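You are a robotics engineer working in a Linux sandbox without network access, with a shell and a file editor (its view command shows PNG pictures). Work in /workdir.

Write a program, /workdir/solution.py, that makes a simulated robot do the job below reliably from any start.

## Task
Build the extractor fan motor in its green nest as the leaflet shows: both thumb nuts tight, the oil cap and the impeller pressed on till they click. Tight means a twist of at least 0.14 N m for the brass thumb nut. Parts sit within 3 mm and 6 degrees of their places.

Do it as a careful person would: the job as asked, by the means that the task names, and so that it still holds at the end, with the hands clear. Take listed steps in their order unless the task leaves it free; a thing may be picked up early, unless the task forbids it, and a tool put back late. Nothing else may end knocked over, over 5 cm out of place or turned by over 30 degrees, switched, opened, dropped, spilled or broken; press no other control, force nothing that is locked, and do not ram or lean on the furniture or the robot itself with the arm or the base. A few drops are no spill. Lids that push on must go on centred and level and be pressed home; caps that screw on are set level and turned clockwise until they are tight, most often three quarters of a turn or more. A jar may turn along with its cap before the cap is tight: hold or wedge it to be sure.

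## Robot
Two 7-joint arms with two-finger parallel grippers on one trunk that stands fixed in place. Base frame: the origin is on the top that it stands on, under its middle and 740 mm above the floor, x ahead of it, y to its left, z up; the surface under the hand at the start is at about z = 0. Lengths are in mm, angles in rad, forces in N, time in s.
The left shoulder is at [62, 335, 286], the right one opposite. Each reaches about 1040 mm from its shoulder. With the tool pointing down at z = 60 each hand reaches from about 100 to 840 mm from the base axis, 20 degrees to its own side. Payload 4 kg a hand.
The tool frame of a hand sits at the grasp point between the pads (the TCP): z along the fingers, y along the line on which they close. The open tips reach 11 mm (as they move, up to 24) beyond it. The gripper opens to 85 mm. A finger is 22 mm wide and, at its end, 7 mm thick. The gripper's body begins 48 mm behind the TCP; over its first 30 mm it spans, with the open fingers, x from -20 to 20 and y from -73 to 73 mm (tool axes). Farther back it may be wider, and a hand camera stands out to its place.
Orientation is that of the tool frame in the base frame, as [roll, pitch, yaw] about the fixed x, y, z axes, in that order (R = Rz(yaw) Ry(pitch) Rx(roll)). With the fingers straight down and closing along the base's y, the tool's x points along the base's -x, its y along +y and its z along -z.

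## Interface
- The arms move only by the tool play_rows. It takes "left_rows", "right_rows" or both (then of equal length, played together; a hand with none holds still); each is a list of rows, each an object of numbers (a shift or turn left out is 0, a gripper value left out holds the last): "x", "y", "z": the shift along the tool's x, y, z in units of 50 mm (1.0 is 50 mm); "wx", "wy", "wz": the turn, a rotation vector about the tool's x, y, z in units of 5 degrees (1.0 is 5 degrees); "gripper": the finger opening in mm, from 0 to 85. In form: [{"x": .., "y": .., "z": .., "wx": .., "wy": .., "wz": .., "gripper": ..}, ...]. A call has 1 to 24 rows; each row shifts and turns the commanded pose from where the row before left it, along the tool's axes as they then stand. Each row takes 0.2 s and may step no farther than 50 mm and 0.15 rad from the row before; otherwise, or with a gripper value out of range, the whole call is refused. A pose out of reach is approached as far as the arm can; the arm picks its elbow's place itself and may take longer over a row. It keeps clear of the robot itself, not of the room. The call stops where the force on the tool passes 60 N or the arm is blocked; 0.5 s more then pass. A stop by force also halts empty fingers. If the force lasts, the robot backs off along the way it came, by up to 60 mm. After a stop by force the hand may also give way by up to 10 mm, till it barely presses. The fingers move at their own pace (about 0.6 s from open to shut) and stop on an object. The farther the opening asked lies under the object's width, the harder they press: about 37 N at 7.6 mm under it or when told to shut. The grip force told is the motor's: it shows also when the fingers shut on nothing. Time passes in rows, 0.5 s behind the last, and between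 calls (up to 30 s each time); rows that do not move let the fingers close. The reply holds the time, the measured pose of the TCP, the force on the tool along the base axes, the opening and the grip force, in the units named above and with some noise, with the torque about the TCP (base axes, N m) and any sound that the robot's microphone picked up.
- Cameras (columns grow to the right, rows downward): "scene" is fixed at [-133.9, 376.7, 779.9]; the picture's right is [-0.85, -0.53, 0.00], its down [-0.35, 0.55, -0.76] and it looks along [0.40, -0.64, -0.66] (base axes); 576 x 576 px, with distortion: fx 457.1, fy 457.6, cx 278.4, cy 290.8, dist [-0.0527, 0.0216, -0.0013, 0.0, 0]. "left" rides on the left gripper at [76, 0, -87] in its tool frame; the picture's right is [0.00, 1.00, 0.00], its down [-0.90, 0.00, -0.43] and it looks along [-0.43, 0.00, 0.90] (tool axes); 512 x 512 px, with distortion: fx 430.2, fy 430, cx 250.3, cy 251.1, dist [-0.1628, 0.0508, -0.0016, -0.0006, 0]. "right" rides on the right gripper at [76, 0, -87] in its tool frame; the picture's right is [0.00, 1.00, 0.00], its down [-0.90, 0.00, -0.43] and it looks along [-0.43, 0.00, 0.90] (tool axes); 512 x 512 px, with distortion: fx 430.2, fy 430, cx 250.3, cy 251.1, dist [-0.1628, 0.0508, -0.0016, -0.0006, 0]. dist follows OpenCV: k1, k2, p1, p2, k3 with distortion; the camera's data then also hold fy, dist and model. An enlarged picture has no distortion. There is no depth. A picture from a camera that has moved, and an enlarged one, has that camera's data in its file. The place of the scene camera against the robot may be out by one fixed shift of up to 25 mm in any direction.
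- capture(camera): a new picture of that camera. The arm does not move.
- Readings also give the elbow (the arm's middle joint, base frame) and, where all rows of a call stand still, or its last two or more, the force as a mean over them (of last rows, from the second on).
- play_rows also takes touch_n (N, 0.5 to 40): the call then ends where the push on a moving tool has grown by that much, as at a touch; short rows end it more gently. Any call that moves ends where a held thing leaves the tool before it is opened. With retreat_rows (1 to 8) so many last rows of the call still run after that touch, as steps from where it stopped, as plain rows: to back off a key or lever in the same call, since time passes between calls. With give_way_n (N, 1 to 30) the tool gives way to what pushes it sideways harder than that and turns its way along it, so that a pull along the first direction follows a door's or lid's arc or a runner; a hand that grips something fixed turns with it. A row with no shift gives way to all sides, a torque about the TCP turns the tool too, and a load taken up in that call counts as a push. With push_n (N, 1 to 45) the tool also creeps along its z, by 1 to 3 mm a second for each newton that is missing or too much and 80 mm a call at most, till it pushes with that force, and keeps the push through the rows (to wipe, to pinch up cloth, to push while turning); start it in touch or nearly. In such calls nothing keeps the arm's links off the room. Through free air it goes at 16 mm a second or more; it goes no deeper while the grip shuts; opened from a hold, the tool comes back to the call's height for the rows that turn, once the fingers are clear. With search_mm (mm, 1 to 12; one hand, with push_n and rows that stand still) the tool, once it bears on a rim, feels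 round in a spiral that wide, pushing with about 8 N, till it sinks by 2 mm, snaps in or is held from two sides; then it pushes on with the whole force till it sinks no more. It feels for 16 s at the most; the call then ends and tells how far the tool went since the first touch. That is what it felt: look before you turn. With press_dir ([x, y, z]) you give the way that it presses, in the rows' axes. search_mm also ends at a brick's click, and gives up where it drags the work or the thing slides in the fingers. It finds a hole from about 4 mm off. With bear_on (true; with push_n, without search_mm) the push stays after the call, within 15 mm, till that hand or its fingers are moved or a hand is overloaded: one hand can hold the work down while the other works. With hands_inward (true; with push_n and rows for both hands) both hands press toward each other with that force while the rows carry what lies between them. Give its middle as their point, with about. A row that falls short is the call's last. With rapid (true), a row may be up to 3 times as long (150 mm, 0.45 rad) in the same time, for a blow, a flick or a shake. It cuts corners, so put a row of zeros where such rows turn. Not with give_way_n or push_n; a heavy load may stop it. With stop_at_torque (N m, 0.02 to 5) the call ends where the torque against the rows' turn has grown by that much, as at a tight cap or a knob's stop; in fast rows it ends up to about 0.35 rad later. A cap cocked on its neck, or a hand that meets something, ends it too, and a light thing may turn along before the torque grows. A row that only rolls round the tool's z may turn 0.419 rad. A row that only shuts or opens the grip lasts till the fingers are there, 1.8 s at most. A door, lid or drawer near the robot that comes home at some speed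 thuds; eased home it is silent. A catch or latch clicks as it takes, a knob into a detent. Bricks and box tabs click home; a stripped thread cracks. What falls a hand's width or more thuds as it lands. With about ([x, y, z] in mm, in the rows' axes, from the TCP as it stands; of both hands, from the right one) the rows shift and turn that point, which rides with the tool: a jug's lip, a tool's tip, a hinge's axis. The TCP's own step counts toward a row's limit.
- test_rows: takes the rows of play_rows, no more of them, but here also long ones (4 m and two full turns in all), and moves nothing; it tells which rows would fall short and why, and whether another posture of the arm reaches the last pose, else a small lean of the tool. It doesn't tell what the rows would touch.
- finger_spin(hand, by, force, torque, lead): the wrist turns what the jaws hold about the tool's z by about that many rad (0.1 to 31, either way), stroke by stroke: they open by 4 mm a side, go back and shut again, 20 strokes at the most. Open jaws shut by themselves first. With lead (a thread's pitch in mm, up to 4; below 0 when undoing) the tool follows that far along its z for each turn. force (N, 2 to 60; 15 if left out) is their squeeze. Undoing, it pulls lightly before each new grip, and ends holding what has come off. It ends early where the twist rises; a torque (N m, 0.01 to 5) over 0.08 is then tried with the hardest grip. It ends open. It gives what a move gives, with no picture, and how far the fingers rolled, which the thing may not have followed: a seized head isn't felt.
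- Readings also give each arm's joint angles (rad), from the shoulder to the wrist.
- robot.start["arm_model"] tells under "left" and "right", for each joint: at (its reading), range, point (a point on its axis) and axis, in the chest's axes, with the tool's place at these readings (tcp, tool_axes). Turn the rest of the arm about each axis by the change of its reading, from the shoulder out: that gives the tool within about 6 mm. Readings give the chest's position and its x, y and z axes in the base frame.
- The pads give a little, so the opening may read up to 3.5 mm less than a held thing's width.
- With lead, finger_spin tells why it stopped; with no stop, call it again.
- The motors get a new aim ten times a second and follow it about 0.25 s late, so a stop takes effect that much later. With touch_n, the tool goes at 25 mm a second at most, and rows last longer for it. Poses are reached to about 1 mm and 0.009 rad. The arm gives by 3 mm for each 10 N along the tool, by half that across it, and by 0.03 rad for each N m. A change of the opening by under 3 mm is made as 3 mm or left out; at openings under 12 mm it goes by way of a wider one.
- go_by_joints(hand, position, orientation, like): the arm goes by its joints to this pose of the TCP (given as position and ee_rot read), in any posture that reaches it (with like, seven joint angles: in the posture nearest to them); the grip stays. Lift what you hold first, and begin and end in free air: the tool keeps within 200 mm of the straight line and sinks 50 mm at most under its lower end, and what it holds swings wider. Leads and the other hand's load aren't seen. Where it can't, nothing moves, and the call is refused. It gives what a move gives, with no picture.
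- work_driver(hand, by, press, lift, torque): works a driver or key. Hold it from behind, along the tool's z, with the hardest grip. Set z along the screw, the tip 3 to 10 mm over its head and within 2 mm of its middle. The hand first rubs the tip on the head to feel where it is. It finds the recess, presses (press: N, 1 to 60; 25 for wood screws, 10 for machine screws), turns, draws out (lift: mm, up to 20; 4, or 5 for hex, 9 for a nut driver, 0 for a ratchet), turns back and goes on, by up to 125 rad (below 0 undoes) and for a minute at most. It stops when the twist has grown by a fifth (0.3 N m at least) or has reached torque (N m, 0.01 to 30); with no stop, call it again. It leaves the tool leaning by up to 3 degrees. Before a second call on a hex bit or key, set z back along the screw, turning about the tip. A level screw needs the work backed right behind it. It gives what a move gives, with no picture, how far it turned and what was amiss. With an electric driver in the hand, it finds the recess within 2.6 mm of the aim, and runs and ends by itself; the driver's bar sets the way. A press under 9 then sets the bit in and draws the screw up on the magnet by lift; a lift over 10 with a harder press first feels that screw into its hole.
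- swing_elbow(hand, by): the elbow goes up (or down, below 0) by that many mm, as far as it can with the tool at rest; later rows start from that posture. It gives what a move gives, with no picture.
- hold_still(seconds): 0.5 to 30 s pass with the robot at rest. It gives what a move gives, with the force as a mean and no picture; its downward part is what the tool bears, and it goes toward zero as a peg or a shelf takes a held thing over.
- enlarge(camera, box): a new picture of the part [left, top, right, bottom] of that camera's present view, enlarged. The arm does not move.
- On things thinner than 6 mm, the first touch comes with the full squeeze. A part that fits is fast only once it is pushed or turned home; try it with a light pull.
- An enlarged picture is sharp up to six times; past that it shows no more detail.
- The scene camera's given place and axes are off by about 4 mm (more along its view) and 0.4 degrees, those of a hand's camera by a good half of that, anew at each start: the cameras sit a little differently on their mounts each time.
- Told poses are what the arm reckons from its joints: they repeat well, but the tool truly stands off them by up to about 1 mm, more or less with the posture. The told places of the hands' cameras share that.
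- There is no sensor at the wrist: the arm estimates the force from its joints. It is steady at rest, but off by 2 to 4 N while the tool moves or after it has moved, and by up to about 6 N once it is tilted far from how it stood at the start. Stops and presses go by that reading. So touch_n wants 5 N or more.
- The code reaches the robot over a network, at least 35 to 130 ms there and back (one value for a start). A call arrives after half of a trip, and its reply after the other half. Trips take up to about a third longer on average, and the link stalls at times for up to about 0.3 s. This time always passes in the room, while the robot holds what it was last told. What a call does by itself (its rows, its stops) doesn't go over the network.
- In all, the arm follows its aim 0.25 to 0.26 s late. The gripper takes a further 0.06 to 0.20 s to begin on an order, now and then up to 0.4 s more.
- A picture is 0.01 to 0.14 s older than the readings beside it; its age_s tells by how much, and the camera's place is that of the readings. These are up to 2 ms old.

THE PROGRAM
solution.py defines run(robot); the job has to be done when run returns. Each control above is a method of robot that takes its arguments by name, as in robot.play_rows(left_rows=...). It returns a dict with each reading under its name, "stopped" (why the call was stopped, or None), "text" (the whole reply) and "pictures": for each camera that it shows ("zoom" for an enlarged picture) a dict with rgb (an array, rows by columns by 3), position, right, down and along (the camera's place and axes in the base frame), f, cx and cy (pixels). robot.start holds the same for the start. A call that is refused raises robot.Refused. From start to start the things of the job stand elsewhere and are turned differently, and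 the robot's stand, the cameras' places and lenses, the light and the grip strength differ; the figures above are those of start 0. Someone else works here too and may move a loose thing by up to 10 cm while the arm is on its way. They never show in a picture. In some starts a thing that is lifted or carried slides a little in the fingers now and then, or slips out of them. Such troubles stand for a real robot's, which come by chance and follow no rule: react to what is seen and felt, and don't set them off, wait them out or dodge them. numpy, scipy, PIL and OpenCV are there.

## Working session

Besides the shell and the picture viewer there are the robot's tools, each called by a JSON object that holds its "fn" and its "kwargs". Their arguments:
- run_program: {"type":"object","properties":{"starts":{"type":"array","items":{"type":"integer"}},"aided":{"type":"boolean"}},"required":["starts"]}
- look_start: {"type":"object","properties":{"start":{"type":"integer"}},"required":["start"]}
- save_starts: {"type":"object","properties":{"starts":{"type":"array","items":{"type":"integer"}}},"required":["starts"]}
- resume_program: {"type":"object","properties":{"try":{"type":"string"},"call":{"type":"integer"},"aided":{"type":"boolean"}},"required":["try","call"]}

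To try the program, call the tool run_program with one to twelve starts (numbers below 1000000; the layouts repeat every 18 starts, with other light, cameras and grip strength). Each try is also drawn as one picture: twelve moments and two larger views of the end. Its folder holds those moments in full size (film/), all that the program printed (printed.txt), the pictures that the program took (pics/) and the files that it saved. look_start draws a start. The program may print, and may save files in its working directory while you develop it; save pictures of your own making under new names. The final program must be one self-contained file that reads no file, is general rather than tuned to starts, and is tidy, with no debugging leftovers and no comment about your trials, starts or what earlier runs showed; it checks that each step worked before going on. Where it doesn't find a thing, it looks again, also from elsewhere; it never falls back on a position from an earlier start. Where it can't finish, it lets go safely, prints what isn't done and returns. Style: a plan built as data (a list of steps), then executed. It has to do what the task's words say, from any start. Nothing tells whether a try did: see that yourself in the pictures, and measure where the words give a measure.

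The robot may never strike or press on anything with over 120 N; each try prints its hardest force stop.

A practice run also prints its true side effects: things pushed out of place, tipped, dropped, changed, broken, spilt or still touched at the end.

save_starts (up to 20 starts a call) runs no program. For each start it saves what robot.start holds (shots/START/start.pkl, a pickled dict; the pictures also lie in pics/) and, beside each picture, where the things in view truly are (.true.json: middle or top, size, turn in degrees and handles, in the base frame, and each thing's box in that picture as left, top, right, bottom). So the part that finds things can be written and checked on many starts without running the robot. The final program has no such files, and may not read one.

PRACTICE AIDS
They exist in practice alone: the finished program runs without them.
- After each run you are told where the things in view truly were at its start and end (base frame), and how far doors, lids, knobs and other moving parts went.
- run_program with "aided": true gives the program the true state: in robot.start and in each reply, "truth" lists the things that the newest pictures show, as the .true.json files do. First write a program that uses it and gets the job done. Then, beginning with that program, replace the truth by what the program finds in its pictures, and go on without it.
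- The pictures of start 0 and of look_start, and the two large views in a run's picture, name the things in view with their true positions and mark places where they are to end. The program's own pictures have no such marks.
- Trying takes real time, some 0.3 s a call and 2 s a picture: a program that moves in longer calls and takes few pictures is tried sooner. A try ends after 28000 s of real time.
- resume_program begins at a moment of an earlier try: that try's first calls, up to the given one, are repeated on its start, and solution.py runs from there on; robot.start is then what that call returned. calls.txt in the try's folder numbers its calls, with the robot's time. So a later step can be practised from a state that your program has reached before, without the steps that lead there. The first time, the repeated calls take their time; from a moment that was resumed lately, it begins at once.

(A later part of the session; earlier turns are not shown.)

```bash
cd /workdir && cat dev/ev.sh dev/ev2.sh; ls runs | tail -20
```

```text
#!/bin/bash
# ev.sh RUN : the events of each start of a run
for d in /workdir/runs/$1_start*; do echo "== ${d##*_}: $(grep 'grip force' $d/log.txt | tail -1) $(grep -o '\[[0-9]*s\]' $d/log.txt | tail -1)"; grep -E '^!!|truth|hand at|in place|update: new \[|Error|heard: [^s]' $d/log.txt | uniq | cut -c1-${2:-170} | awk '!s[$0]++'; done
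#!/bin/bash
# ev2.sh RUN_startN [from] : a short story of one try
grep -vE '^  fit|False.*true \[\] |^!!.*forced drop|   truth|^search|gap|hover|grip force|checkpoint|hand at|^confirm|^inspect|^recover|changed by as much|^   spin|^screw|^press|^   press|heard: s' /workdir/runs/$1/log.txt | sed -E 's/\.0//g; s/ +/ /g; s/\), \(\[.*\)\] true/) true/; s/^ confirm ([a-z ]*) ([0-9.]+) .*/ OK \1 \2/' | cut -c1-${3:-130} | awk '!s[$0]++' | tail -n +${2:-1}
030_start20
030_start21
030_start24
030_start26
030_start27
030_start46
031_start20
031_start21
031_start24
031_start27
031_start46
031_start5
032_start21
032_start46
032_start5
033_start21
033_start24
033_start27
033_start46
033_start5
```

{"fn": "run_program", "kwargs": {"starts": [100,101,102,103,104,105,106,107,112,113,115,117], "aided": true}}

```text
start 100: the program ran to its end; ended at 694 s after 443 calls; force stops 0; side effects: none; picture: runs/034_start100/film.png
truly, at the start (base frame, mm): studded bracket middle [206.0, -378.0, 36.0], turned -143.0 degrees; bronze bush middle [259.0, -567.0, 9.0], turned -14.0 degrees; stator core middle [438.0, -591.0, 8.0], turned 159.0 degrees; field coil middle [416.0, -360.0, 17.0], turned 121.0 degrees; small cage rotor middle [323.0, -365.0, 48.0], turned 5.0 degrees; shaft spacer middle [246.0, -618.0, 5.0], turned 117.0 degrees; bridge bracket middle [45.0, -639.0, 14.0], turned 118.0 degrees; bronze bush middle [210.0, -293.0, 9.0], turned -36.0 degrees; felt oil ring middle [97.0, -547.0, 4.0], turned -23.0 degrees; brass thumb nut middle [511.0, -716.0, 10.0], turned -89.0 degrees; brass thumb nut middle [210.0, -536.0, 10.0], turned 109.0 degrees; oil cap middle [222.0, -714.0, 10.0], turned 141.0 degrees; impeller middle [419.0, -710.0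, 12.0], turned -105.0 degrees; cabin fan leaflet middle [679.0, 55.0, 133.0], turned -90.0 degrees; small fan motor middle [511.0, -80.0, 60.0], turned -90.0 degrees; motor shell middle [511.0, 35.0, 20.0], turned -90.0 degrees
truly, at the end (base frame, mm): studded bracket middle [325.0, -556.0, 46.0], turned -90.0 degrees; stator core middle [338.0, -556.0, 44.0], turned -90.0 degrees; field coil middle [366.0, -555.0, 46.0], turned -90.0 degrees; small cage rotor middle [325.0, -556.0, 64.0], turned -14.0 degrees; bridge bracket middle [325.0, -556.0, 65.0], turned 90.0 degrees; brass thumb nut middle [325.0, -524.0, 81.0], turned 73.0 degrees; brass thumb nut middle [325.0, -588.0, 81.0], turned 62.0 degrees; oil cap middle [325.0, -556.0, 88.0], turned 139.0 degrees; impeller middle [325.0, -557.0, 111.0], turned -90.0 degrees; dished wire guard middle [355.0, 283.0, 27.0], turned -90.0 degrees; propeller vane middle [524.0, 255.0, 18.0], turned 0.0 degrees; vane rack middle [513.0, 255.0, 10.0], turned -90.0 degrees; propeller vane middle [524.0, 180.0, 18.0], turned 0.0 degrees; rotor block middle [470.0, -505.0, 10.0], turned -90.0 degrees

start 101: the program ran to its end; ended at 765 s after 461 calls; force stops 0; side effects: none; picture: runs/034_start101/film.png
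truly, at the start (base frame, mm): studded bracket middle [94.0, -226.0, 36.0], turned -51.0 degrees; bronze bush middle [435.0, -236.0, 9.0], turned 114.0 degrees; stator core middle [214.0, -188.0, 8.0], turned -20.0 degrees; field coil middle [327.0, -126.0, 17.0], turned 96.0 degrees; small cage rotor middle [501.0, -551.0, 48.0], turned 34.0 degrees; shaft spacer middle [380.0, -213.0, 5.0], turned -120.0 degrees; bridge bracket middle [178.0, -314.0, 14.0], turned -177.0 degrees; bronze bush middle [218.0, -552.0, 9.0], turned -3.0 degrees; felt oil ring middle [255.0, -316.0, 4.0], turned -36.0 degrees; brass thumb nut middle [257.0, -450.0, 10.0], turned 50.0 degrees; brass thumb nut middle [376.0, -559.0, 10.0], turned 26.0 degrees; oil cap middle [311.0, -192.0, 10.0], turned -68.0 degrees; impeller middle [479.0, -436.0, 12.0], turned -71.0 degrees; chrome trim ring middle [515.0, 10.0, 5.0], turned -90.0 degrees; small fan motor middle [511.0, 120.0, 60.0], turned -90.0 degrees; domed wire guard middle [355.0, 27.0, 30.0], turned -90.0 degrees
truly, at the end (base frame, mm): studded bracket middle [325.0, -355.0, 46.0], turned -89.0 degrees; bronze bush middle [325.0, -356.0, 22.0], turned 53.0 degrees; stator core middle [338.0, -355.0, 44.0], turned -89.0 degrees; field coil middle [366.0, -354.0, 46.0], turned -89.0 degrees; small cage rotor middle [325.0, -355.0, 64.0], turned 63.0 degrees; bridge bracket middle [325.0, -355.0, 65.0], turned -89.0 degrees; brass thumb nut middle [325.0, -323.0, 81.0], turned 132.0 degrees; brass thumb nut middle [325.0, -387.0, 81.0], turned 11.0 degrees; oil cap middle [326.0, -355.0, 88.0], turned -151.0 degrees; impeller middle [325.0, -357.0, 111.0], turned -89.0 degrees; motor shell middle [511.0, 235.0, 20.0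], turned -90.0 degrees; domed wire guard middle [355.0, 27.0, 30.0], turned -90.0 degrees; small fan motor middle [511.0, 120.0, 60.0], turned -90.0 degrees

start 102: the program ran to its end; ended at 780 s after 446 calls; force stops 0; side effects: none; picture: runs/034_start102/film.png
truly, at the start (base frame, mm): studded bracket middle [137.0, -11.0, 36.0], turned 11.0 degrees; bronze bush middle [410.0, -312.0, 9.0], turned 6.0 degrees; stator core middle [350.0, -80.0, 8.0], turned 86.0 degrees; field coil middle [442.0, -103.0, 17.0], turned 174.0 degrees; small cage rotor middle [326.0, -306.0, 48.0], turned 91.0 degrees; shaft spacer middle [283.0, -371.0, 5.0], turned 144.0 degrees; bridge bracket middle [141.0, -246.0, 14.0], turned 96.0 degrees; bronze bush middle [310.0, 52.0, 9.0], turned -100.0 degrees; felt oil ring middle [291.0, -265.0, 4.0], turned 76.0 degrees; brass thumb nut middle [284.0, -227.0, 10.0], turned 2.0 degrees; brass thumb nut middle [359.0, -370.0, 10.0], turned -135.0 degrees; oil cap middle [242.0, -136.0, 10.0], turned -65.0 degrees; impeller middle [502.0, -318.0, 12.0], turned -158.0 degrees; domed wire guard middle [405.0, 177.0, 30.0], turned -90.0 degrees; rotor block middle [520.0, -155.0, 10.0], turned -90.0 degrees; centre cap middle [250.0, 120.0, 10.0], turned -90.0 degrees
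truly, at the end (base frame, mm): studded bracket middle [375.0, -205.0, 46.0], turned -90.0 degrees; stator core middle [388.0, -204.0, 44.0], turned -89.0 degrees; field coil middle [416.0, -204.0, 46.0], turned -89.0 degrees; small cage rotor middle [375.0, -205.0, 64.0], turned 88.0 degrees; bridge bracket middle [375.0, -205.0, 65.0], turned -89.0 degrees; bronze bush middle [375.0, -205.0, 78.0], turned -112.0 degrees; brass thumb nut middle [375.0, -237.0, 81.0], turned -55.0 degrees; brass thumb nut middle [375.0, -173.0, 81.0], turned -92.0 degrees; oil cap middle [375.0, -205.0, 89.0], turned -55.0 degrees; impeller middle [373.0, -205.0, 111.0], turned -161.0 degrees; domed wire guard middle [405.0, 177.0, 30.0], turned -90.0 degrees; push-on retainer middle [250.0, 241.0, 8.0], turned -90.0 degrees; push-on retainer middle [250.0, 194.0, 8.0], turned -90.0 degrees; centre cap middle [250.0, 120.0, 10.0], turned -90.0 degrees; small fan motor middle [561.0, 270.0, 60.0], turned -90.0 degrees

start 103: the program ran to its end; ended at 727 s after 466 calls; force stops 0; side effects: none; picture: runs/034_start103/film.png
truly, at the start (base frame, mm): studded bracket middle [200.0, -192.0, 36.0], turned 45.0 degrees; bronze bush middle [463.0, -336.0, 9.0], turned -24.0 degrees; stator core middle [287.0, -84.0, 8.0], turned -9.0 degrees; field coil middle [460.0, -142.0, 17.0], turned -146.0 degrees; small cage rotor middle [529.0, -169.0, 48.0], turned 24.0 degrees; shaft spacer middle [307.0, -279.0, 5.0], turned 95.0 degrees; bridge bracket middle [425.0, -204.0, 14.0], turned 178.0 degrees; bronze bush middle [480.0, -65.0, 9.0], turned 145.0 degrees; felt oil ring middle [303.0, -318.0, 4.0], turned 24.0 degrees; brass thumb nut middle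 [181.0, -394.0, 10.0], turned -130.0 degrees; brass thumb nut middle [291.0, -382.0, 10.0], turned 60.0 degrees; oil cap middle [240.0, -338.0, 10.0], turned -61.0 degrees; impeller middle [524.0, -440.0, 12.0], turned 177.0 degrees; domed wire guard middle [405.0, 77.0, 30.0], turned -90.0 degrees; rotor block middle [520.0, -255.0, 10.0], turned -90.0 degrees; chrome trim ring middle [565.0, 60.0, 5.0], turned -90.0 degrees
truly, at the end (base frame, mm): studded bracket middle [375.0, -305.0, 46.0], turned 90.0 degrees; bronze bush middle [375.0, -305.0, 22.0], turned 31.0 degrees; stator core middle [387.0, -305.0, 44.0], turned -89.0 degrees; field coil middle [416.0, -304.0, 46.0], turned -89.0 degrees; small cage rotor middle [375.0, -305.0, 64.0], turned 11.0 degrees; shaft spacer middle [375.0, -305.0, 60.0], turned 66.0 degrees; bridge bracket middle [375.0, -305.0, 65.0], turned -89.0 degrees; bronze bush middle [375.0, -305.0, 78.0], turned 166.0 degrees; felt oil ring middle [375.0, -305.0, 91.0], turned 1.0 degrees; brass thumb nut middle [375.0, -273.0, 81.0], turned -69.0 degrees; brass thumb nut middle [375.0, -337.0, 81.0], turned -33.0 degrees; oil cap middle [375.0, -305.0, 89.0], turned 59.0 degrees; impeller middle [374.0, -306.0, 111.0], turned -161.0 degrees; push-on retainer middle [250.0, 235.0, 8.0], turned -90.0 degrees; push-on retainer middle [250.0, 188.0, 8.0], turned -90.0 degrees; steel clamp disc middle [250.0, 365.0, 6.0], turned -90.0 degrees

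start 104: the program ran to its end; ended at 632 s after 406 calls; force stops 0; side effects: none; picture: runs/034_start104/film.png
truly, at the start (base frame, mm): bronze bush middle [291.0, -135.0, 9.0], turned -47.0 degrees; stator core middle [307.0, 5.0, 8.0], turned 72.0 degrees; field coil middle [186.0, -55.0, 17.0], turned -169.0 degrees; small cage rotor middle [266.0, -224.0, 48.0], turned 153.0 degrees; shaft spacer middle [251.0, -268.0, 5.0], turned 82.0 degrees; bridge bracket middle [171.0, -236.0, 14.0], turned 160.0 degrees; bronze bush middle [404.0, -15.0, 9.0], turned -55.0 degrees; felt oil ring middle [507.0, -260.0, 4.0], turned -17.0 degrees; brass thumb nut middle [420.0, -360.0, 10.0], turned 143.0 degrees; brass thumb nut middle [509.0, -218.0, 10.0], turned 95.0 degrees; oil cap middle [347.0, -368.0, 10.0], turned -3.0 degrees; impeller middle [486.0, -19.0, 12.0], turned -180.0 degrees; rotor block middle [520.0, -155.0, 10.0], turned -90.0 degrees; domed wire guard middle [405.0, 177.0, 30.0], turned -90.0 degrees; centre cap middle [250.0, 120.0, 10.0], turned -90.0 degrees; extractor motor leaflet middle [684.0, -134.0, 133.0], turned -85.0 degrees
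truly, at the end (base frame, mm): studded bracket middle [375.0, -204.0, 46.0], turned 90.0 degrees; bronze bush middle [376.0, -204.0, 22.0], turned -13.0 degrees; stator core middle [388.0, -204.0, 44.0], turned -90.0 degrees; field coil middle [416.0, -204.0, 46.0], turned -89.0 degrees; small cage rotor middle [376.0, -204.0, 64.0], turned 124.0 degrees; bridge bracket middle [375.0, -204.0, 65.0], turned -90.0 degrees; bronze bush middle [376.0, -204.0, 78.0], turned -35.0 degrees; felt oil ring middle [376.0, -204.0, 91.0], turned -30.0 degrees; brass thumb nut middle [375.0, -172.0, 81.0], turned 179.0 degrees; brass thumb nut middle [375.0, -236.0, 81.0], turned 45.0 degrees; oil cap middle [375.0, -204.0, 89.0], turned -58.0 degrees; impeller middle [374.0, -205.0, 111.0], turned -161.0 degrees; domed wire guard middle [405.0, 177.0, 30.0], turned -90.0 degrees; push-on retainer middle [250.0, 241.0, 8.0], turned -90.0 degrees; push-on retainer middle [250.0, 194.0, 8.0], turned -90.0 degrees; centre cap middle [250.0, 120.0, 10.0], turned -90.0 degrees

start 105: the program ran to its end; ended at 868 s after 534 calls; force stops 0; side effects: none; picture: runs/034_start105/film.png
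truly, at the start (base frame, mm): studded bracket middle [288.0, -51.0, 36.0], turned -7.0 degrees; bronze bush middle [153.0, 73.0, 9.0], turned 53.0 degrees; stator core middle [106.0, -156.0, 8.0], turned -172.0 degrees; field coil middle [405.0, 19.0, 17.0], turned 21.0 degrees; small cage rotor middle [214.0, -131.0, 48.0], turned 0.0 degrees; shaft spacer middle [258.0, -157.0, 5.0], turned 64.0 degrees; bridge bracket middle [125.0, -251.0, 14.0], turned -15.0 degrees; bronze bush middle [242.0, 104.0, 9.0], turned -82.0 degrees; felt oil ring middle [413.0, -144.0, 4.0], turned 159.0 degrees; brass thumb nut middle [350.0, -257.0, 10.0], turned -142.0 degrees; brass thumb nut middle [368.0, -355.0, 10.0], turned 176.0 degrees; oil cap middle [211.0, -268.0, 10.0], turned -87.0 degrees; impeller middle [448.0, -238.0, 12.0], turned -37.0 degrees; extractor motor leaflet middle [645.0, -125.0, 133.0], turned -95.0 degrees; rotor block middle [470.0, -105.0, 10.0], turned -90.0 degrees; chrome trim ring middle [515.0, 210.0, 5.0], turned -90.0 degrees
truly, at the end (base frame, mm): studded bracket middle [325.0, -155.0, 46.0], turned 91.0 degrees; stator core middle [337.0, -154.0, 44.0], turned -89.0 degrees; field coil middle [366.0, -153.0, 46.0], turned -89.0 degrees; small cage rotor middle [325.0, -154.0, 64.0], turned -45.0 degrees; bridge bracket middle [325.0, -154.0, 65.0], turned -89.0 degrees; felt oil ring middle [325.0, -154.0, 91.0], turned 157.0 degrees; brass thumb nut middle [325.0, -187.0, 81.0], turned -174.0 degrees; brass thumb nut middle [325.0, -123.0, 81.0], turned -80.0 degrees; oil cap middle [325.0, -154.0, 89.0], turned -20.0 degrees; impeller middle [327.0, -154.0, 111.0], turned -17.0 degrees; domed wire guard middle [355.0, 227.0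, 30.0], turned -90.0 degrees; push-on retainer middle [200.0, 291.0, 8.0], turned -90.0 degrees; push-on retainer middle [200.0, 244.0, 8.0], turned -90.0 degrees; push-on retainer middle [200.0, 338.0, 8.0], turned -90.0 degrees; centre cap middle [200.0, 170.0, 10.0], turned -90.0 degrees; small fan motor middle [511.0, 320.0, 60.0], turned -90.0 degrees

start 106: the program ran to its end; ended at 742 s after 468 calls; force stops 0; side effects: none; picture: runs/034_start106/film.png
truly, at the start (base frame, mm): studded bracket middle [302.0, -135.0, 36.0], turned -134.0 degrees; bronze bush middle [484.0, -199.0, 9.0], turned -94.0 degrees; stator core middle [171.0, -276.0, 8.0], turned -102.0 degrees; field coil middle [297.0, -270.0, 17.0], turned -4.0 degrees; small cage rotor middle [409.0, -491.0, 48.0], turned 56.0 degrees; shaft spacer middle [226.0, -78.0, 5.0], turned 119.0 degrees; bridge bracket middle [292.0, -421.0, 14.0], turned 101.0 degrees; bronze bush middle [551.0, -329.0, 9.0], turned -56.0 degrees; felt oil ring middle [413.0, -177.0, 4.0], turned 45.0 degrees; brass thumb nut middle [307.0, -518.0, 10.0], turned 161.0 degrees; brass thumb nut middle [439.0, -380.0, 11.0], turned 167.0 degrees; oil cap middle [232.0, -355.0, 10.0], turned -155.0 degrees; impeller middle [527.0, -423.0, 12.0], turned -132.0 degrees; chrome trim ring middle [565.0, 60.0, 5.0], turned -90.0 degrees; domed wire guard middle [405.0, 77.0, 30.0], turned -90.0 degrees; small fan motor middle [561.0, 170.0, 60.0], turned -90.0 degrees
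truly, at the end (base frame, mm): studded bracket middle [375.0, -305.0, 46.0], turned -90.0 degrees; bronze bush middle [376.0, -305.0, 22.0], turned 22.0 degrees; stator core middle [388.0, -305.0, 44.0], turned -90.0 degrees; field coil middle [416.0, -305.0, 46.0], turned -89.0 degrees; small cage rotor middle [376.0, -305.0, 64.0], turned 91.0 degrees; bridge bracket middle [375.0, -305.0, 65.0], turned 90.0 degrees; felt oil ring middle [376.0, -305.0, 91.0], turned 56.0 degrees; brass thumb nut middle [375.0, -273.0, 81.0], turned -161.0 degrees; brass thumb nut middle [375.0, -337.0, 81.0], turned 103.0 degrees; oil cap middle [375.0, -305.0, 89.0], turned 175.0 degrees; impeller middle [376.0, -307.0, 111.0], turned -89.0 degrees; domed wire guard middle [405.0, 77.0, 30.0], turned -90.0 degrees

start 107: the program ran to its end; ended at 714 s after 465 calls; force stops 0; side effects: none; picture: runs/034_start107/film.png
truly, at the start (base frame, mm): studded bracket middle [210.0, -83.0, 36.0], turned -58.0 degrees; bronze bush middle [390.0, -36.0, 9.0], turned -175.0 degrees; stator core middle [518.0, -49.0, 8.0], turned -24.0 degrees; field coil middle [296.0, 9.0, 17.0], turned -27.0 degrees; small cage rotor middle [493.0, -252.0, 48.0], turned 49.0 degrees; shaft spacer middle [460.0, 29.0, 5.0], turned 73.0 degrees; bridge bracket middle [237.0, -227.0, 14.0], turned -65.0 degrees; bronze bush middle [303.0, -357.0, 9.0], turned 85.0 degrees; felt oil ring middle [373.0, -109.0, 4.0], turned -43.0 degrees; brass thumb nut middle [399.0, -373.0, 10.0], turned 6.0 degrees; brass thumb nut middle [226.0, -332.0, 10.0], turned 74.0 degrees; oil cap middle [169.0, -364.0, 10.0], turned -56.0 degrees; impeller middle [508.0, -347.0, 12.0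], turned 96.0 degrees; rotor block middle [520.0, -155.0, 10.0], turned -90.0 degrees; extractor motor leaflet middle [710.0, -186.0, 133.0], turned -90.0 degrees; yellow duster middle [521.0, -778.0, 21.0], its own corners [[612.0, -692.0, 1.0], [528.0, -757.0, 2.0], [585.0, -898.0, 1.0], [413.0, -735.0, 1.0]], 25% lying open
truly, at the end (base frame, mm): studded bracket middle [375.0, -204.0, 46.0], turned -90.0 degrees; stator core middle [388.0, -204.0, 44.0], turned -90.0 degrees; field coil middle [416.0, -203.0, 46.0], turned -90.0 degrees; small cage rotor middle [375.0, -204.0, 64.0], turned 49.0 degrees; shaft spacer middle [375.0, -204.0, 60.0], turned 73.0 degrees; bridge bracket middle [375.0, -204.0, 65.0], turned -90.0 degrees; brass thumb nut middle [375.0, -236.0, 81.0], turned 46.0 degrees; brass thumb nut middle [375.0, -172.0, 81.0], turned 112.0 degrees; oil cap middle [375.0, -204.0, 89.0], turned 2.0 degrees; impeller middle [374.0, -203.0, 111.0], turned 127.0 degrees; domed wire guard middle [405.0, 177.0, 30.0], turned -90.0 degrees; push-on retainer middle [250.0, 194.0, 8.0], turned -90.0 degrees; centre cap middle [250.0, 120.0, 10.0], turned -90.0 degrees

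start 112: the program ran to its end; ended at 710 s after 432 calls; force stops 0; side effects: none; picture: runs/034_start112/film.png
truly, at the start (base frame, mm): studded bracket middle [176.0, -299.0, 36.0], turned -156.0 degrees; bronze bush middle [482.0, -21.0, 9.0], turned 23.0 degrees; stator core middle [288.0, -29.0, 8.0], turned -89.0 degrees; field coil middle [367.0, -66.0, 17.0], turned 111.0 degrees; small cage rotor middle [557.0, -214.0, 48.0], turned 93.0 degrees; shaft spacer middle [251.0, -342.0, 5.0], turned -25.0 degrees; bridge bracket middle [366.0, -287.0, 14.0], turned 170.0 degrees; bronze bush middle [288.0, -213.0, 9.0], turned 102.0 degrees; felt oil ring middle [468.0, -185.0, 4.0], turned -24.0 degrees; brass thumb nut middle [228.0, -393.0, 10.0], turned 129.0 degrees; brass thumb nut middle [533.0, -267.0, 10.0], turned -124.0 degrees; oil cap middle [314.0, -360.0, 10.0], turned 88.0 degrees; impeller middle [501.0, -355.0, 12.0], turned -176.0 degrees; yellow duster middle [521.0, -778.0, 21.0], its own corners [[612.0, -693.0, 1.0], [528.0, -757.0, 2.0], [584.0, -899.0, 1.0], [413.0, -735.0, 1.0]], 25% lying open; domed wire guard middle [405.0, 177.0, 30.0], turned -90.0 degrees; rotor block middle [520.0, -155.0, 10.0], turned -90.0 degrees
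truly, at the end (base frame, mm): studded bracket middle [375.0, -205.0, 46.0], turned -89.0 degrees; bronze bush middle [375.0, -204.0, 78.0], turned 44.0 degrees; stator core middle [388.0, -204.0, 44.0], turned -89.0 degrees; field coil middle [416.0, -203.0, 46.0], turned -89.0 degrees; small cage rotor middle [375.0, -204.0, 64.0], turned 94.0 degrees; bridge bracket middle [375.0, -205.0, 65.0], turned -89.0 degrees; felt oil ring middle [375.0, -204.0, 91.0], turned -36.0 degrees; brass thumb nut middle [375.0, -173.0, 81.0], turned -164.0 degrees; brass thumb nut middle [375.0, -237.0, 81.0], turned -90.0 degrees; oil cap middle [375.0, -205.0, 89.0], turned 153.0 degrees; impeller middle [373.0, -205.0, 111.0], turned -161.0 degrees; domed wire guard middle [405.0, 177.0, 30.0], turned -90.0 degrees; centre cap middle [250.0, 120.0, 10.0], turned -90.0 degrees; small fan motor middle [561.0, 270.0, 60.0], turned -90.0 degrees

start 113: the program ran to its end; ended at 771 s after 463 calls; force stops 0; side effects: none; picture: runs/034_start113/film.png
truly, at the start (base frame, mm): studded bracket middle [277.0, -209.0, 36.0], turned 66.0 degrees; bronze bush middle [485.0, -297.0, 9.0], turned 93.0 degrees; stator core middle [201.0, -428.0, 8.0], turned -131.0 degrees; field coil middle [354.0, -246.0, 17.0], turned 9.0 degrees; small cage rotor middle [340.0, -510.0, 48.0], turned -70.0 degrees; shaft spacer middle [417.0, -278.0, 5.0], turned -59.0 degrees; bridge bracket middle [331.0, -569.0, 14.0], turned 10.0 degrees; bronze bush middle [286.0, -350.0, 9.0], turned -16.0 degrees; felt oil ring middle [188.0, -577.0, 4.0], turned -129.0 degrees; brass thumb nut middle [465.0, -483.0, 10.0], turned -21.0 degrees; brass thumb nut middle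 [100.0, -572.0, 10.0], turned 144.0 degrees; oil cap middle [107.0, -470.0, 10.0], turned 80.0 degrees; impeller middle [513.0, -495.0, 12.0], turned -91.0 degrees; domed wire guard middle [405.0, -23.0, 30.0], turned -90.0 degrees; centre cap middle [250.0, -80.0, 10.0], turned -90.0 degrees; push-on retainer middle [250.0, -6.0, 8.0], turned -90.0 degrees
truly, at the end (base frame, mm): studded bracket middle [375.0, -405.0, 46.0], turned 91.0 degrees; bronze bush middle [375.0, -404.0, 78.0], turned 91.0 degrees; stator core middle [387.0, -404.0, 44.0], turned -89.0 degrees; field coil middle [415.0, -404.0, 46.0], turned -89.0 degrees; small cage rotor middle [375.0, -404.0, 64.0], turned -41.0 degrees; shaft spacer middle [374.0, -404.0, 60.0], turned -66.0 degrees; bridge bracket middle [375.0, -404.0, 65.0], turned -89.0 degrees; brass thumb nut middle [375.0, -373.0, 81.0], turned -86.0 degrees; brass thumb nut middle [375.0, -437.0, 81.0], turned 116.0 degrees; oil cap middle [375.0, -404.0, 89.0], turned 132.0 degrees; impeller middle [375.0, -406.0, 111.0], turned -89.0 degrees; steel clamp disc middle [250.0, 265.0, 6.0], turned -90.0 degrees; propeller hub middle [250.0, 345.0, 7.0], turned -90.0 degrees; push-on retainer middle [250.0, 135.0, 8.0], turned -90.0 degrees; dished wire guard middle [405.0, 433.0, 27.0], turned -90.0 degrees; push-on retainer middle [250.0, 88.0, 8.0], turned -90.0 degrees

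start 115: the program ran to its end; ended at 696 s after 432 calls; force stops 0; side effects: none; picture: runs/034_start115/film.png
truly, at the start (base frame, mm): studded bracket middle [247.0, -34.0, 36.0], turned -174.0 degrees; bronze bush middle [154.0, -278.0, 9.0], turned 55.0 degrees; stator core middle [342.0, -164.0, 8.0], turned 44.0 degrees; field coil middle [359.0, -73.0, 17.0], turned 4.0 degrees; small cage rotor middle [245.0, -121.0, 48.0], turned 62.0 degrees; shaft spacer middle [499.0, -303.0, 5.0], turned 114.0 degrees; bridge bracket middle [239.0, -442.0, 14.0], turned 102.0 degrees; bronze bush middle [193.0, -218.0, 9.0], turned -35.0 degrees; felt oil ring middle [462.0, -158.0, 4.0], turned -58.0 degrees; brass thumb nut middle [547.0, -315.0, 10.0], turned -12.0 degrees; brass thumb nut middle [302.0, -292.0, 10.0], turned -37.0 degrees; oil cap middle [112.0, -452.0, 10.0], turned 178.0 degrees; impeller middle [451.0, -473.0, 12.0], turned 6.0 degrees; chrome trim ring middle [565.0, 60.0, 5.0], turned -90.0 degrees; domed wire guard middle [405.0, 77.0, 30.0], turned -90.0 degrees; small fan motor middle [561.0, 170.0, 60.0], turned -90.0 degrees
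truly, at the end (base frame, mm): studded bracket middle [375.0, -305.0, 46.0], turned -90.0 degrees; stator core middle [387.0, -305.0, 44.0], turned -89.0 degrees; field coil middle [416.0, -304.0, 46.0], turned -89.0 degrees; small cage rotor middle [375.0, -305.0, 64.0], turned 16.0 degrees; shaft spacer middle [375.0, -305.0, 60.0], turned 37.0 degrees; bridge bracket middle [375.0, -305.0, 65.0], turned 91.0 degrees; felt oil ring middle [375.0, -305.0, 91.0], turned -84.0 degrees; brass thumb nut middle [375.0, -337.0, 81.0], turned -56.0 degrees; brass thumb nut middle [375.0, -273.0, 81.0], turned -8.0 degrees; oil cap middle [375.0, -305.0, 89.0], turned -58.0 degrees; impeller middle [376.0, -304.0, 111.0], turned 55.0 degrees; push-on retainer middle [250.0, 141.0, 8.0], turned -90.0 degrees; domed wire guard middle [405.0, 77.0, 30.0], turned -90.0 degrees; push-on retainer middle [250.0, 94.0, 8.0], turned -90.0 degrees

start 117: the program ran to its end; ended at 695 s after 440 calls; force stops 0; side effects: none; picture: runs/034_start117/film.png
truly, at the start (base frame, mm): studded bracket middle [73.0, -241.0, 36.0], turned -173.0 degrees; bronze bush middle [430.0, -21.0, 9.0], turned 151.0 degrees; stator core middle [297.0, 2.0, 8.0], turned 95.0 degrees; field coil middle [381.0, 86.0, 17.0], turned 115.0 degrees; small cage rotor middle [255.0, -253.0, 48.0], turned 0.0 degrees; shaft spacer middle [310.0, -315.0, 5.0], turned -59.0 degrees; bridge bracket middle [184.0, -72.0, 14.0], turned -46.0 degrees; bronze bush middle [396.0, -286.0, 9.0], turned -142.0 degrees; felt oil ring middle [374.0, -27.0, 4.0], turned 75.0 degrees; brass thumb nut middle [147.0, -261.0, 10.0], turned 1.0 degrees; brass thumb nut middle [352.0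, -338.0, 10.0], turned -139.0 degrees; oil cap middle [221.0, -330.0, 10.0], turned 4.0 degrees; impeller middle [480.0, -250.0, 12.0], turned -102.0 degrees; rotor block middle [470.0, -105.0, 10.0], turned -90.0 degrees; extractor motor leaflet middle [660.0, -140.0, 133.0], turned -93.0 degrees; domed wire guard middle [355.0, 227.0, 30.0], turned -90.0 degrees
truly, at the end (base frame, mm): studded bracket middle [325.0, -154.0, 46.0], turned -90.0 degrees; bronze bush middle [326.0, -154.0, 78.0], turned 153.0 degrees; stator core middle [338.0, -155.0, 44.0], turned -91.0 degrees; field coil middle [366.0, -156.0, 46.0], turned -91.0 degrees; small cage rotor middle [326.0, -155.0, 64.0], turned -12.0 degrees; bridge bracket middle [325.0, -155.0, 65.0], turned -91.0 degrees; bronze bush middle [326.0, -154.0, 22.0], turned -89.0 degrees; felt oil ring middle [326.0, -154.0, 91.0], turned 29.0 degrees; brass thumb nut middle [325.0, -122.0, 81.0], turned -29.0 degrees; brass thumb nut middle [325.0, -186.0, 81.0], turned -91.0 degrees; oil cap middle [325.0, -155.0, 89.0], turned 60.0 degrees; impeller middle [326.0, -156.0, 111.0], turned -89.0 degrees; domed wire guard middle [355.0, 227.0, 30.0], turned -90.0 degrees; push-on retainer middle [200.0, 291.0, 8.0], turned -90.0 degrees; push-on retainer middle [200.0, 244.0, 8.0], turned -90.0 degrees; push-on retainer middle [200.0, 338.0, 8.0], turned -90.0 degrees
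```

```bash
cd /workdir && dev/ev.sh 034 && grep -h spin runs/034_start10[0-3]/log.txt | cut -c1-330 | head -20
```

```text
== start100:    grip force 33.7 [892s]
!! spacer: the fingers did not close on the shaft spacer as they should
   hand at [ 246.6 -618.6   66.3]
  update: new [('shaft spacer', [180.0, -556.0, 5.0], 0)] gone [] missing []
   truth {('shaft spacer', 181.0, -556.0, 5.0, 0)}
!! The motor is built.
== start101:    grip force 29.2 [967s]
!! The motor is built.
== start102:    grip force 35.2 [1026s]
!! The motor is built.
== start103:    grip force 36.8 [936s]
!! The motor is built.
== start104:    grip force 35.5 [845s]
!! The motor is built.
== start105:    grip force 37.7 [1111s]
  t=91.1 heard: thud
!! lower bush: the right arm was stopped: stopped in row 16 (right hand): the held thing left the tool; the commanded pose is now the measured one
   hand at [324.7 -95.1 142. ]
  update: new [('bronze bush', [313.0, -21.0, 9.0], 71)] gone [] missing []
   truth {('bronze bush', 314.0, -24.0, 8.0, 70), ('bronze bush', 153.0, 73.0, 9.0, 0)}
!! field coil: the right arm fell short of its aim
   hand at [ 361.  -156.3   85.3]
   truth {('field coil', 366.0, -156.0, 160.0, 1), ('field coil', 402.0, -2.0, 46.0, 1)}
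!! first thumb nut: the left arm fell short of its aim
   hand at [ 331.1 -151.8  306. ]
!! first thumb nut: the right arm was stopped: stopped in row 3 (right hand): the held thing left the tool; the commanded pose is now the measured one
   hand at [ 350.5 -255.5  103.6]
  update: new [('thumb nut', [349.0, -255.0, 11.0], 0)] gone ['thumb nut'] missing ['thumb nut']
   truth {('brass thumb nut', 350.0, -258.0, 10.0, 0), ('brass thumb nut', 368.0, -355.0, 10.0, 0)}
!! The motor is built.
== start106:    grip force 30.8 [999s]
  update: new [('studded bracket', [305.0, -136.0, 35.0], 0)] gone [] missing []
!! field coil: the field coil is no longer where it was
   hand at [ 299.5 -269.2   93.4]
  update: new [('thumb nut', [311.0, -519.0, 11.0], 0), ('field coil', [293.0, -219.0, 17.0], 0)] gone ['thumb nut'] missing []
   truth {('field coil', 289.0, -218.0, 17.0, 0)}
!! The motor is built.
== start107:    grip force 33.8 [879s]
!! field coil: the right arm fell short of its aim
   hand at [ 415.1 -204.4   97.7]
   truth {('field coil', 460.0, -63.0, 46.0, 1), ('field coil', 418.0, -204.0, 160.0, 1)}
!! The motor is built.
== start112:    grip force 25.7 [908s]
!! The motor is built.
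== start113:    grip force 36.3 [970s]
  update: new [('thumb nut', [346.0, -427.0, 10.0], 0)] gone [] missing []
!! The motor is built.
== start115:    grip force 43.1 [873s]
!! The motor is built.
== start117:    grip force 37.5 [900s]
!! The motor is built.
   spin the twist at the wrist rose to the torque asked for ['fingers rolled: 2.583']
   spin the twist at the wrist rose to the torque asked for ['fingers rolled: 3.124']
   spin None ['fingers rolled: 6.004']
   spin the twist at the wrist rose to the torque asked for ['fingers rolled: 2.985']
   spin the twist at the wrist rose to the torque asked for ['fingers rolled: 0.733']
   spin None ['fingers rolled: 6.004']
   spin the twist at the wrist rose to the torque asked for ['fingers rolled: 2.286']
   spin the twist at the wrist rose to the torque asked for ['fingers rolled: 2.827']
   spin the twist at the wrist rose to the torque asked for ['fingers rolled: 2.583']
   spin the twist at the wrist rose to the torque asked for ['fingers rolled: 0.384']
```

View /workdir/runs/034_start105/film.png

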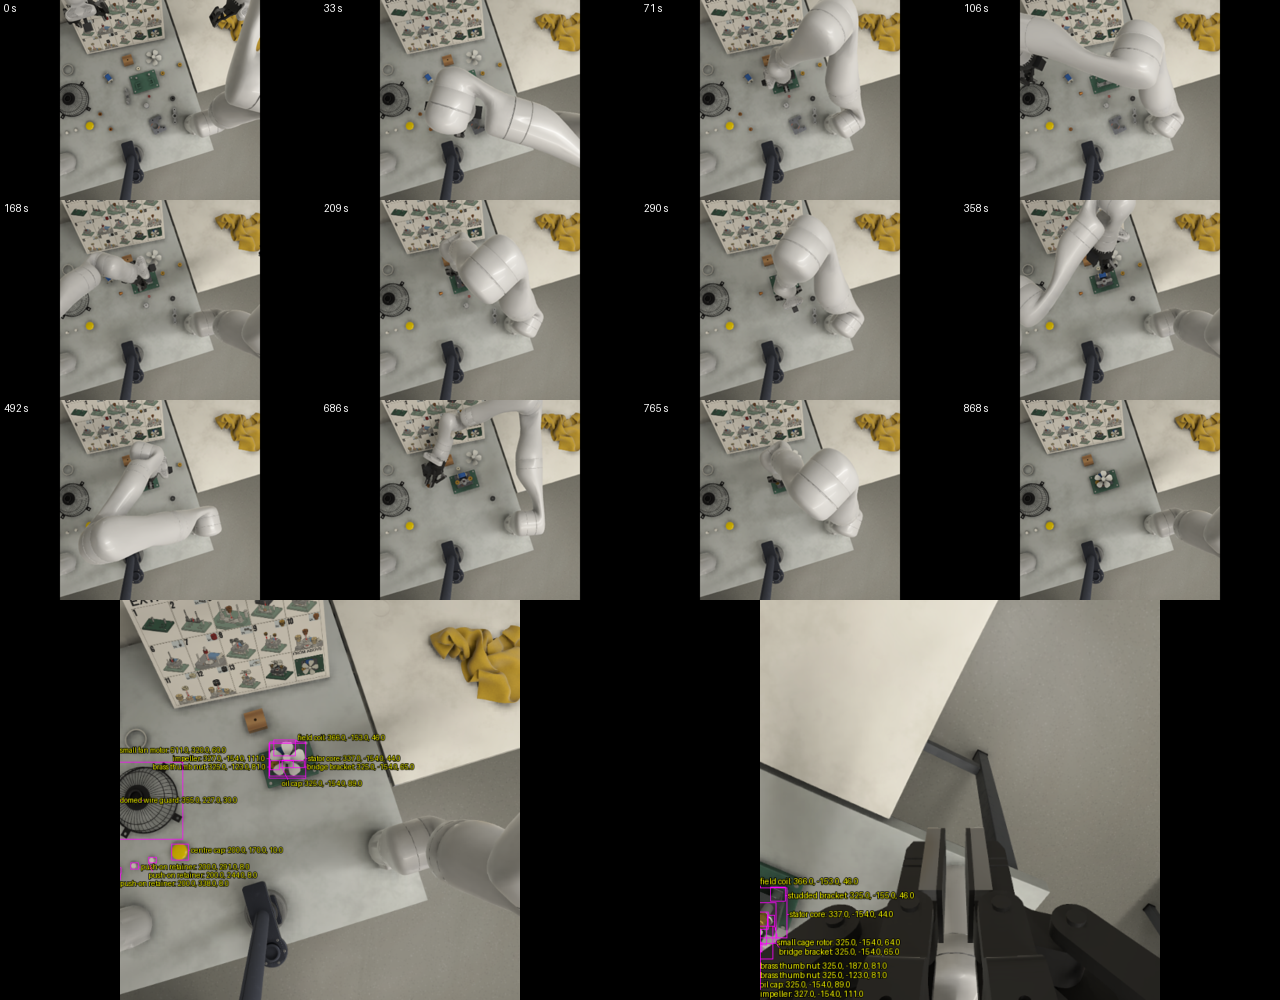

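```bash
cd /workdir && grep -h spin runs/034_start*/log.txt | sed -E 's/\[.*//' | sort | uniq -c; for s in 105 107; do echo == $s; grep -B14 -A3 'field coil: the right arm fell' runs/034_start$s/log.txt | cut -c1-170; done; grep -B12 -A6 'left arm fell' runs/034_start105/log.txt | cut -c1-170
```

```text
      2    spin None 
     24    spin the twist at the wrist rose to the torque asked for 
== 105
  fit125 see_held field coil score 0.43 moved [-0.5  -0.03 -1.36] turned [0.26 3.44 0.26] at [ 363.28 -153.68   51.13]
  fit126 see_held field coil score 0.43 moved [-3.46 -0.8   1.16] turned [-1.85  3.27  0.53] at [ 360.38 -155.11   49.65]
  fit127 see_held field coil score 0.38 moved [-4.   -1.07  2.54] turned [-1.09  6.79  0.04] at [ 358.76 -155.11   47.33]
  fit128 see_held field coil score 0.35 moved [-4.82 -1.77  2.64] turned [-1.13  0.24  0.96] at [ 359.95 -155.88   42.91]
  fit129 see_held field coil score 0.26 moved [ 1.99  0.15 -0.05] turned [-0.42  0.11 -0.28] at [ 352.53 -153.39   53.69]
  fit130 see_held field coil score 0.25 moved [ 0.36  0.06 -0.23] turned [ 0.82 -0.62 -0.53] at [ 351.09 -153.13   49.37]
  fit131 see_held field coil score 0.26 moved [-3.09 -0.79  1.81] turned [ 0.19 -0.5  -0.6 ] at [ 347.61 -154.11   47.43]
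  fit132 see_held field coil score 0.25 moved [-5.01  0.2   1.55] turned [-0.14  1.27  0.07] at [ 345.25 -153.34   43.53]
  fit133 see_held field coil score 0.28 moved [-1.94  2.17  1.35] turned [-0.54  1.02  1.  ] at [ 368.19 -151.81   55.02]
  fit134 see_held field coil score 0.22 moved [0.33 1.86 0.23] turned [ 0.33 -0.03 -0.67] at [ 370.8  -151.84   49.9 ]
  fit135 see_held field coil score 0.29 moved [-1.78  1.1   0.45] turned [ 0.39 -1.11 -0.14] at [ 369.02 -152.59   46.12]
  fit136 see_held field coil score 0.28 moved [-2.59  0.83  1.83] turned [-0.41 -1.22 -0.41] at [ 368.25 -153.11   43.5 ]
  fit137 see_assembly nest+3 score 0.62 moved [ 0.4  -0.01  0.  ] turned [-0.    0.06 -0.01] at [ 325.46 -152.84    0.41]
  fit138 see_assembly studded bracket+2 score 0.62 moved [-0.   -0.03  0.02] turned [-0.01 -0.04 -0.02] at [ 326.11 -153.06   10.51]
!! field coil: the right arm fell short of its aim
#### checkpoint 153 recover field coil
   hand at [ 361.  -156.3   85.3]
recover field coil [272s]
== 107
  fit088 see_held field coil score 0.31 moved [-0.29  1.77 -0.66] turned [ 0.89  2.51 -0.08] at [ 416.76 -200.55   51.56]
  fit089 see_held field coil score 0.41 moved [-3.97 -1.2   0.95] turned [-2.5   1.11  1.03] at [ 413.52 -204.64   49.08]
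  fit090 see_held field coil score 0.40 moved [-3.7  -1.28  3.13] turned [-1.83  8.03  0.85] at [ 411.68 -204.51   47.83]
  fit091 see_held field coil score 0.27 moved [-4.89 -1.99  2.59] turned [-1.6   1.22  1.6 ] at [ 412.56 -205.19   42.72]
  fit092 see_held field coil score 0.26 moved [ 0.95 -0.47 -1.19] turned [-0.38 -0.99 -0.66] at [ 404.73 -202.98   52.05]
  fit093 see_held field coil score 0.24 moved [ 0.26 -0.26  0.17] turned [ 0.27  0.71 -0.17] at [ 403.63 -202.7    49.75]
  fit094 see_held field coil score 0.25 moved [-3.89  0.67  1.27] turned [ 0.85 -0.59 -1.7 ] at [ 399.81 -201.33   46.6 ]
  fit095 see_held field coil score 0.20 moved [-4.11 -0.01  3.02] turned [-0.75  0.73  0.06] at [ 399.25 -202.76   44.6 ]
  fit096 see_held field coil score 0.27 moved [-1.8  1.8  1.8] turned [-1.05  1.19  1.09] at [ 421.26 -201.18   55.3 ]
  fit097 see_held field coil score 0.30 moved [ 0.05  1.75 -0.61] turned [-0.25 -0.83  0.44] at [ 423.75 -200.97   48.89]
  fit098 see_held field coil score 0.25 moved [-1.64  0.8   0.43] turned [ 1.25 -2.87 -1.05] at [ 422.7  -201.47   45.97]
  fit099 see_held field coil score 0.29 moved [-2.11  1.15  2.75] turned [-0.21 -1.47  0.34] at [ 421.79 -201.56   44.26]
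  fit100 see_assembly nest+3 score 0.56 moved [-0.02 -0.29  0.04] turned [-0.    0.05  0.08] at [ 377.38 -203.48    0.05]
  fit101 see_assembly studded bracket+2 score 0.55 moved [0.17 0.01 0.05] turned [-0.03 -0.11 -0.09] at [ 378.15 -203.18   10.19]
!! field coil: the right arm fell short of its aim
#### checkpoint 118 recover field coil
   hand at [ 415.1 -204.4   97.7]
recover field coil [179s]
  fit246 see_assembly studded bracket+5 score 0.62 moved [-0.1  -0.02  0.01] turned [-0.01 -0.04 -0.09] at [ 324.31 -156.45    9.89]
   hover [ 0.51 -0.27  2.26]
  t=348.7 row 22 (left hand): the force on the tool changed by as much as was asked
   gap [ 0.   -0.64 -0.24] [0.3, 0.5, 1.1]
confirm bridge bracket [414s]
  fit247 see_assembly nest+6 score 0.64 moved [0.19 0.03 0.09] turned [-0.   -0.02  0.01] at [ 324.49 -156.65   -0.19]
  fit248 see_assembly studded bracket+5 score 0.62 moved [-0.08 -0.02 -0.  ] turned [-0.01 -0.07 -0.06] at [ 324.47 -156.45    9.97]
  fit249 confirm bridge bracket score 0.66 moved [ 0.17 -0.74  0.19] turned [-0.04  0.03  0.37] at [ 323.94 -157.23   52.16]
   confirm bridge bracket 0.66 [0.74 0.18 0.19] [-0.03 -0.04  0.51]
  fit250 confirm bridge bracket score 0.66 moved [-0.05  0.1   0.  ] turned [ 0.    0.   -0.03] at [ 323.89 -157.13   51.97]
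#### checkpoint 262 first thumb nut
pick thumb nut at [ 351. -255.   11.] tilt 0 right lean 0 w 20 open 32 [419s]
!! first thumb nut: the left arm fell short of its aim
#### checkpoint 263 recover first thumb nut
   hand at [ 331.1 -151.8  306. ]
recover first thumb nut [421s]
pick thumb nut at [ 351. -255.   11.] tilt 0 right lean 0 w 20 open 32 [425s]
  fit251 see_closely thumb nut score 0.64 moved [ 0.04 -2.23 -0.38] turned [0.11 0.06 0.63] at [ 350.7  -257.05    1.07]
  fit252 see_closely thumb nut score 0.66 moved [ 0.1   0.15 -0.21] turned [ 0.4  -0.48 -2.95] at [ 350.88 -256.83    0.87]
```

```bash
cd /workdir && ls runs/034_start107 | grep -v '^fit' | tr '\n' ' '; head -5 runs/034_start107/calls.txt | cut -c1-300; cat dev/e9.py
```

```text
calls.txt film film.png log.txt pics printed.txt solution.py state100.pkl state118.pkl state152.pkl state175.pkl state200.pkl state224.pkl state268.pkl state33.pkl state330.pkl state369.pkl state393.pkl state431.pkl state53.pkl state76.pkl sv0.pkl sv1.pkl sv10.pkl sv11.pkl sv12.pkl sv13.pkl sv14.pkl sv15.pkl sv2.pkl sv3.pkl sv4.pkl sv5.pkl sv6.pkl sv7.pkl sv8.pkl sv9.pkl 1 5.4 s play_rows
2 6.4 s play_rows
3 6.4 s enlarge
4 6.5 s enlarge
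5 6.7 s enlarge
def run(robot):
    b = restore(robot, '/workdir/runs/025_start14/state350.pkl')
    step = PLAN[11]; arm = b.hold.arm; seat = b.seat(step)
    b.press(step, seat); b.let_go(arm); b.confirm(step, arm, seat)
    for step in PLAN[12:]:
        checkpoint(b, step.name)
        seat = b.insert(step, b.fetch(step))
        arm = b.hold.arm
        log('width', arm.width, arm.heard)
        if step.finish != 'set':
            checkpoint(b, 'before ' + step.finish); getattr(b, step.finish)(step, seat)
        b.let_go(arm); b.confirm(step, arm, seat)
    checkpoint(b, 'end')
```

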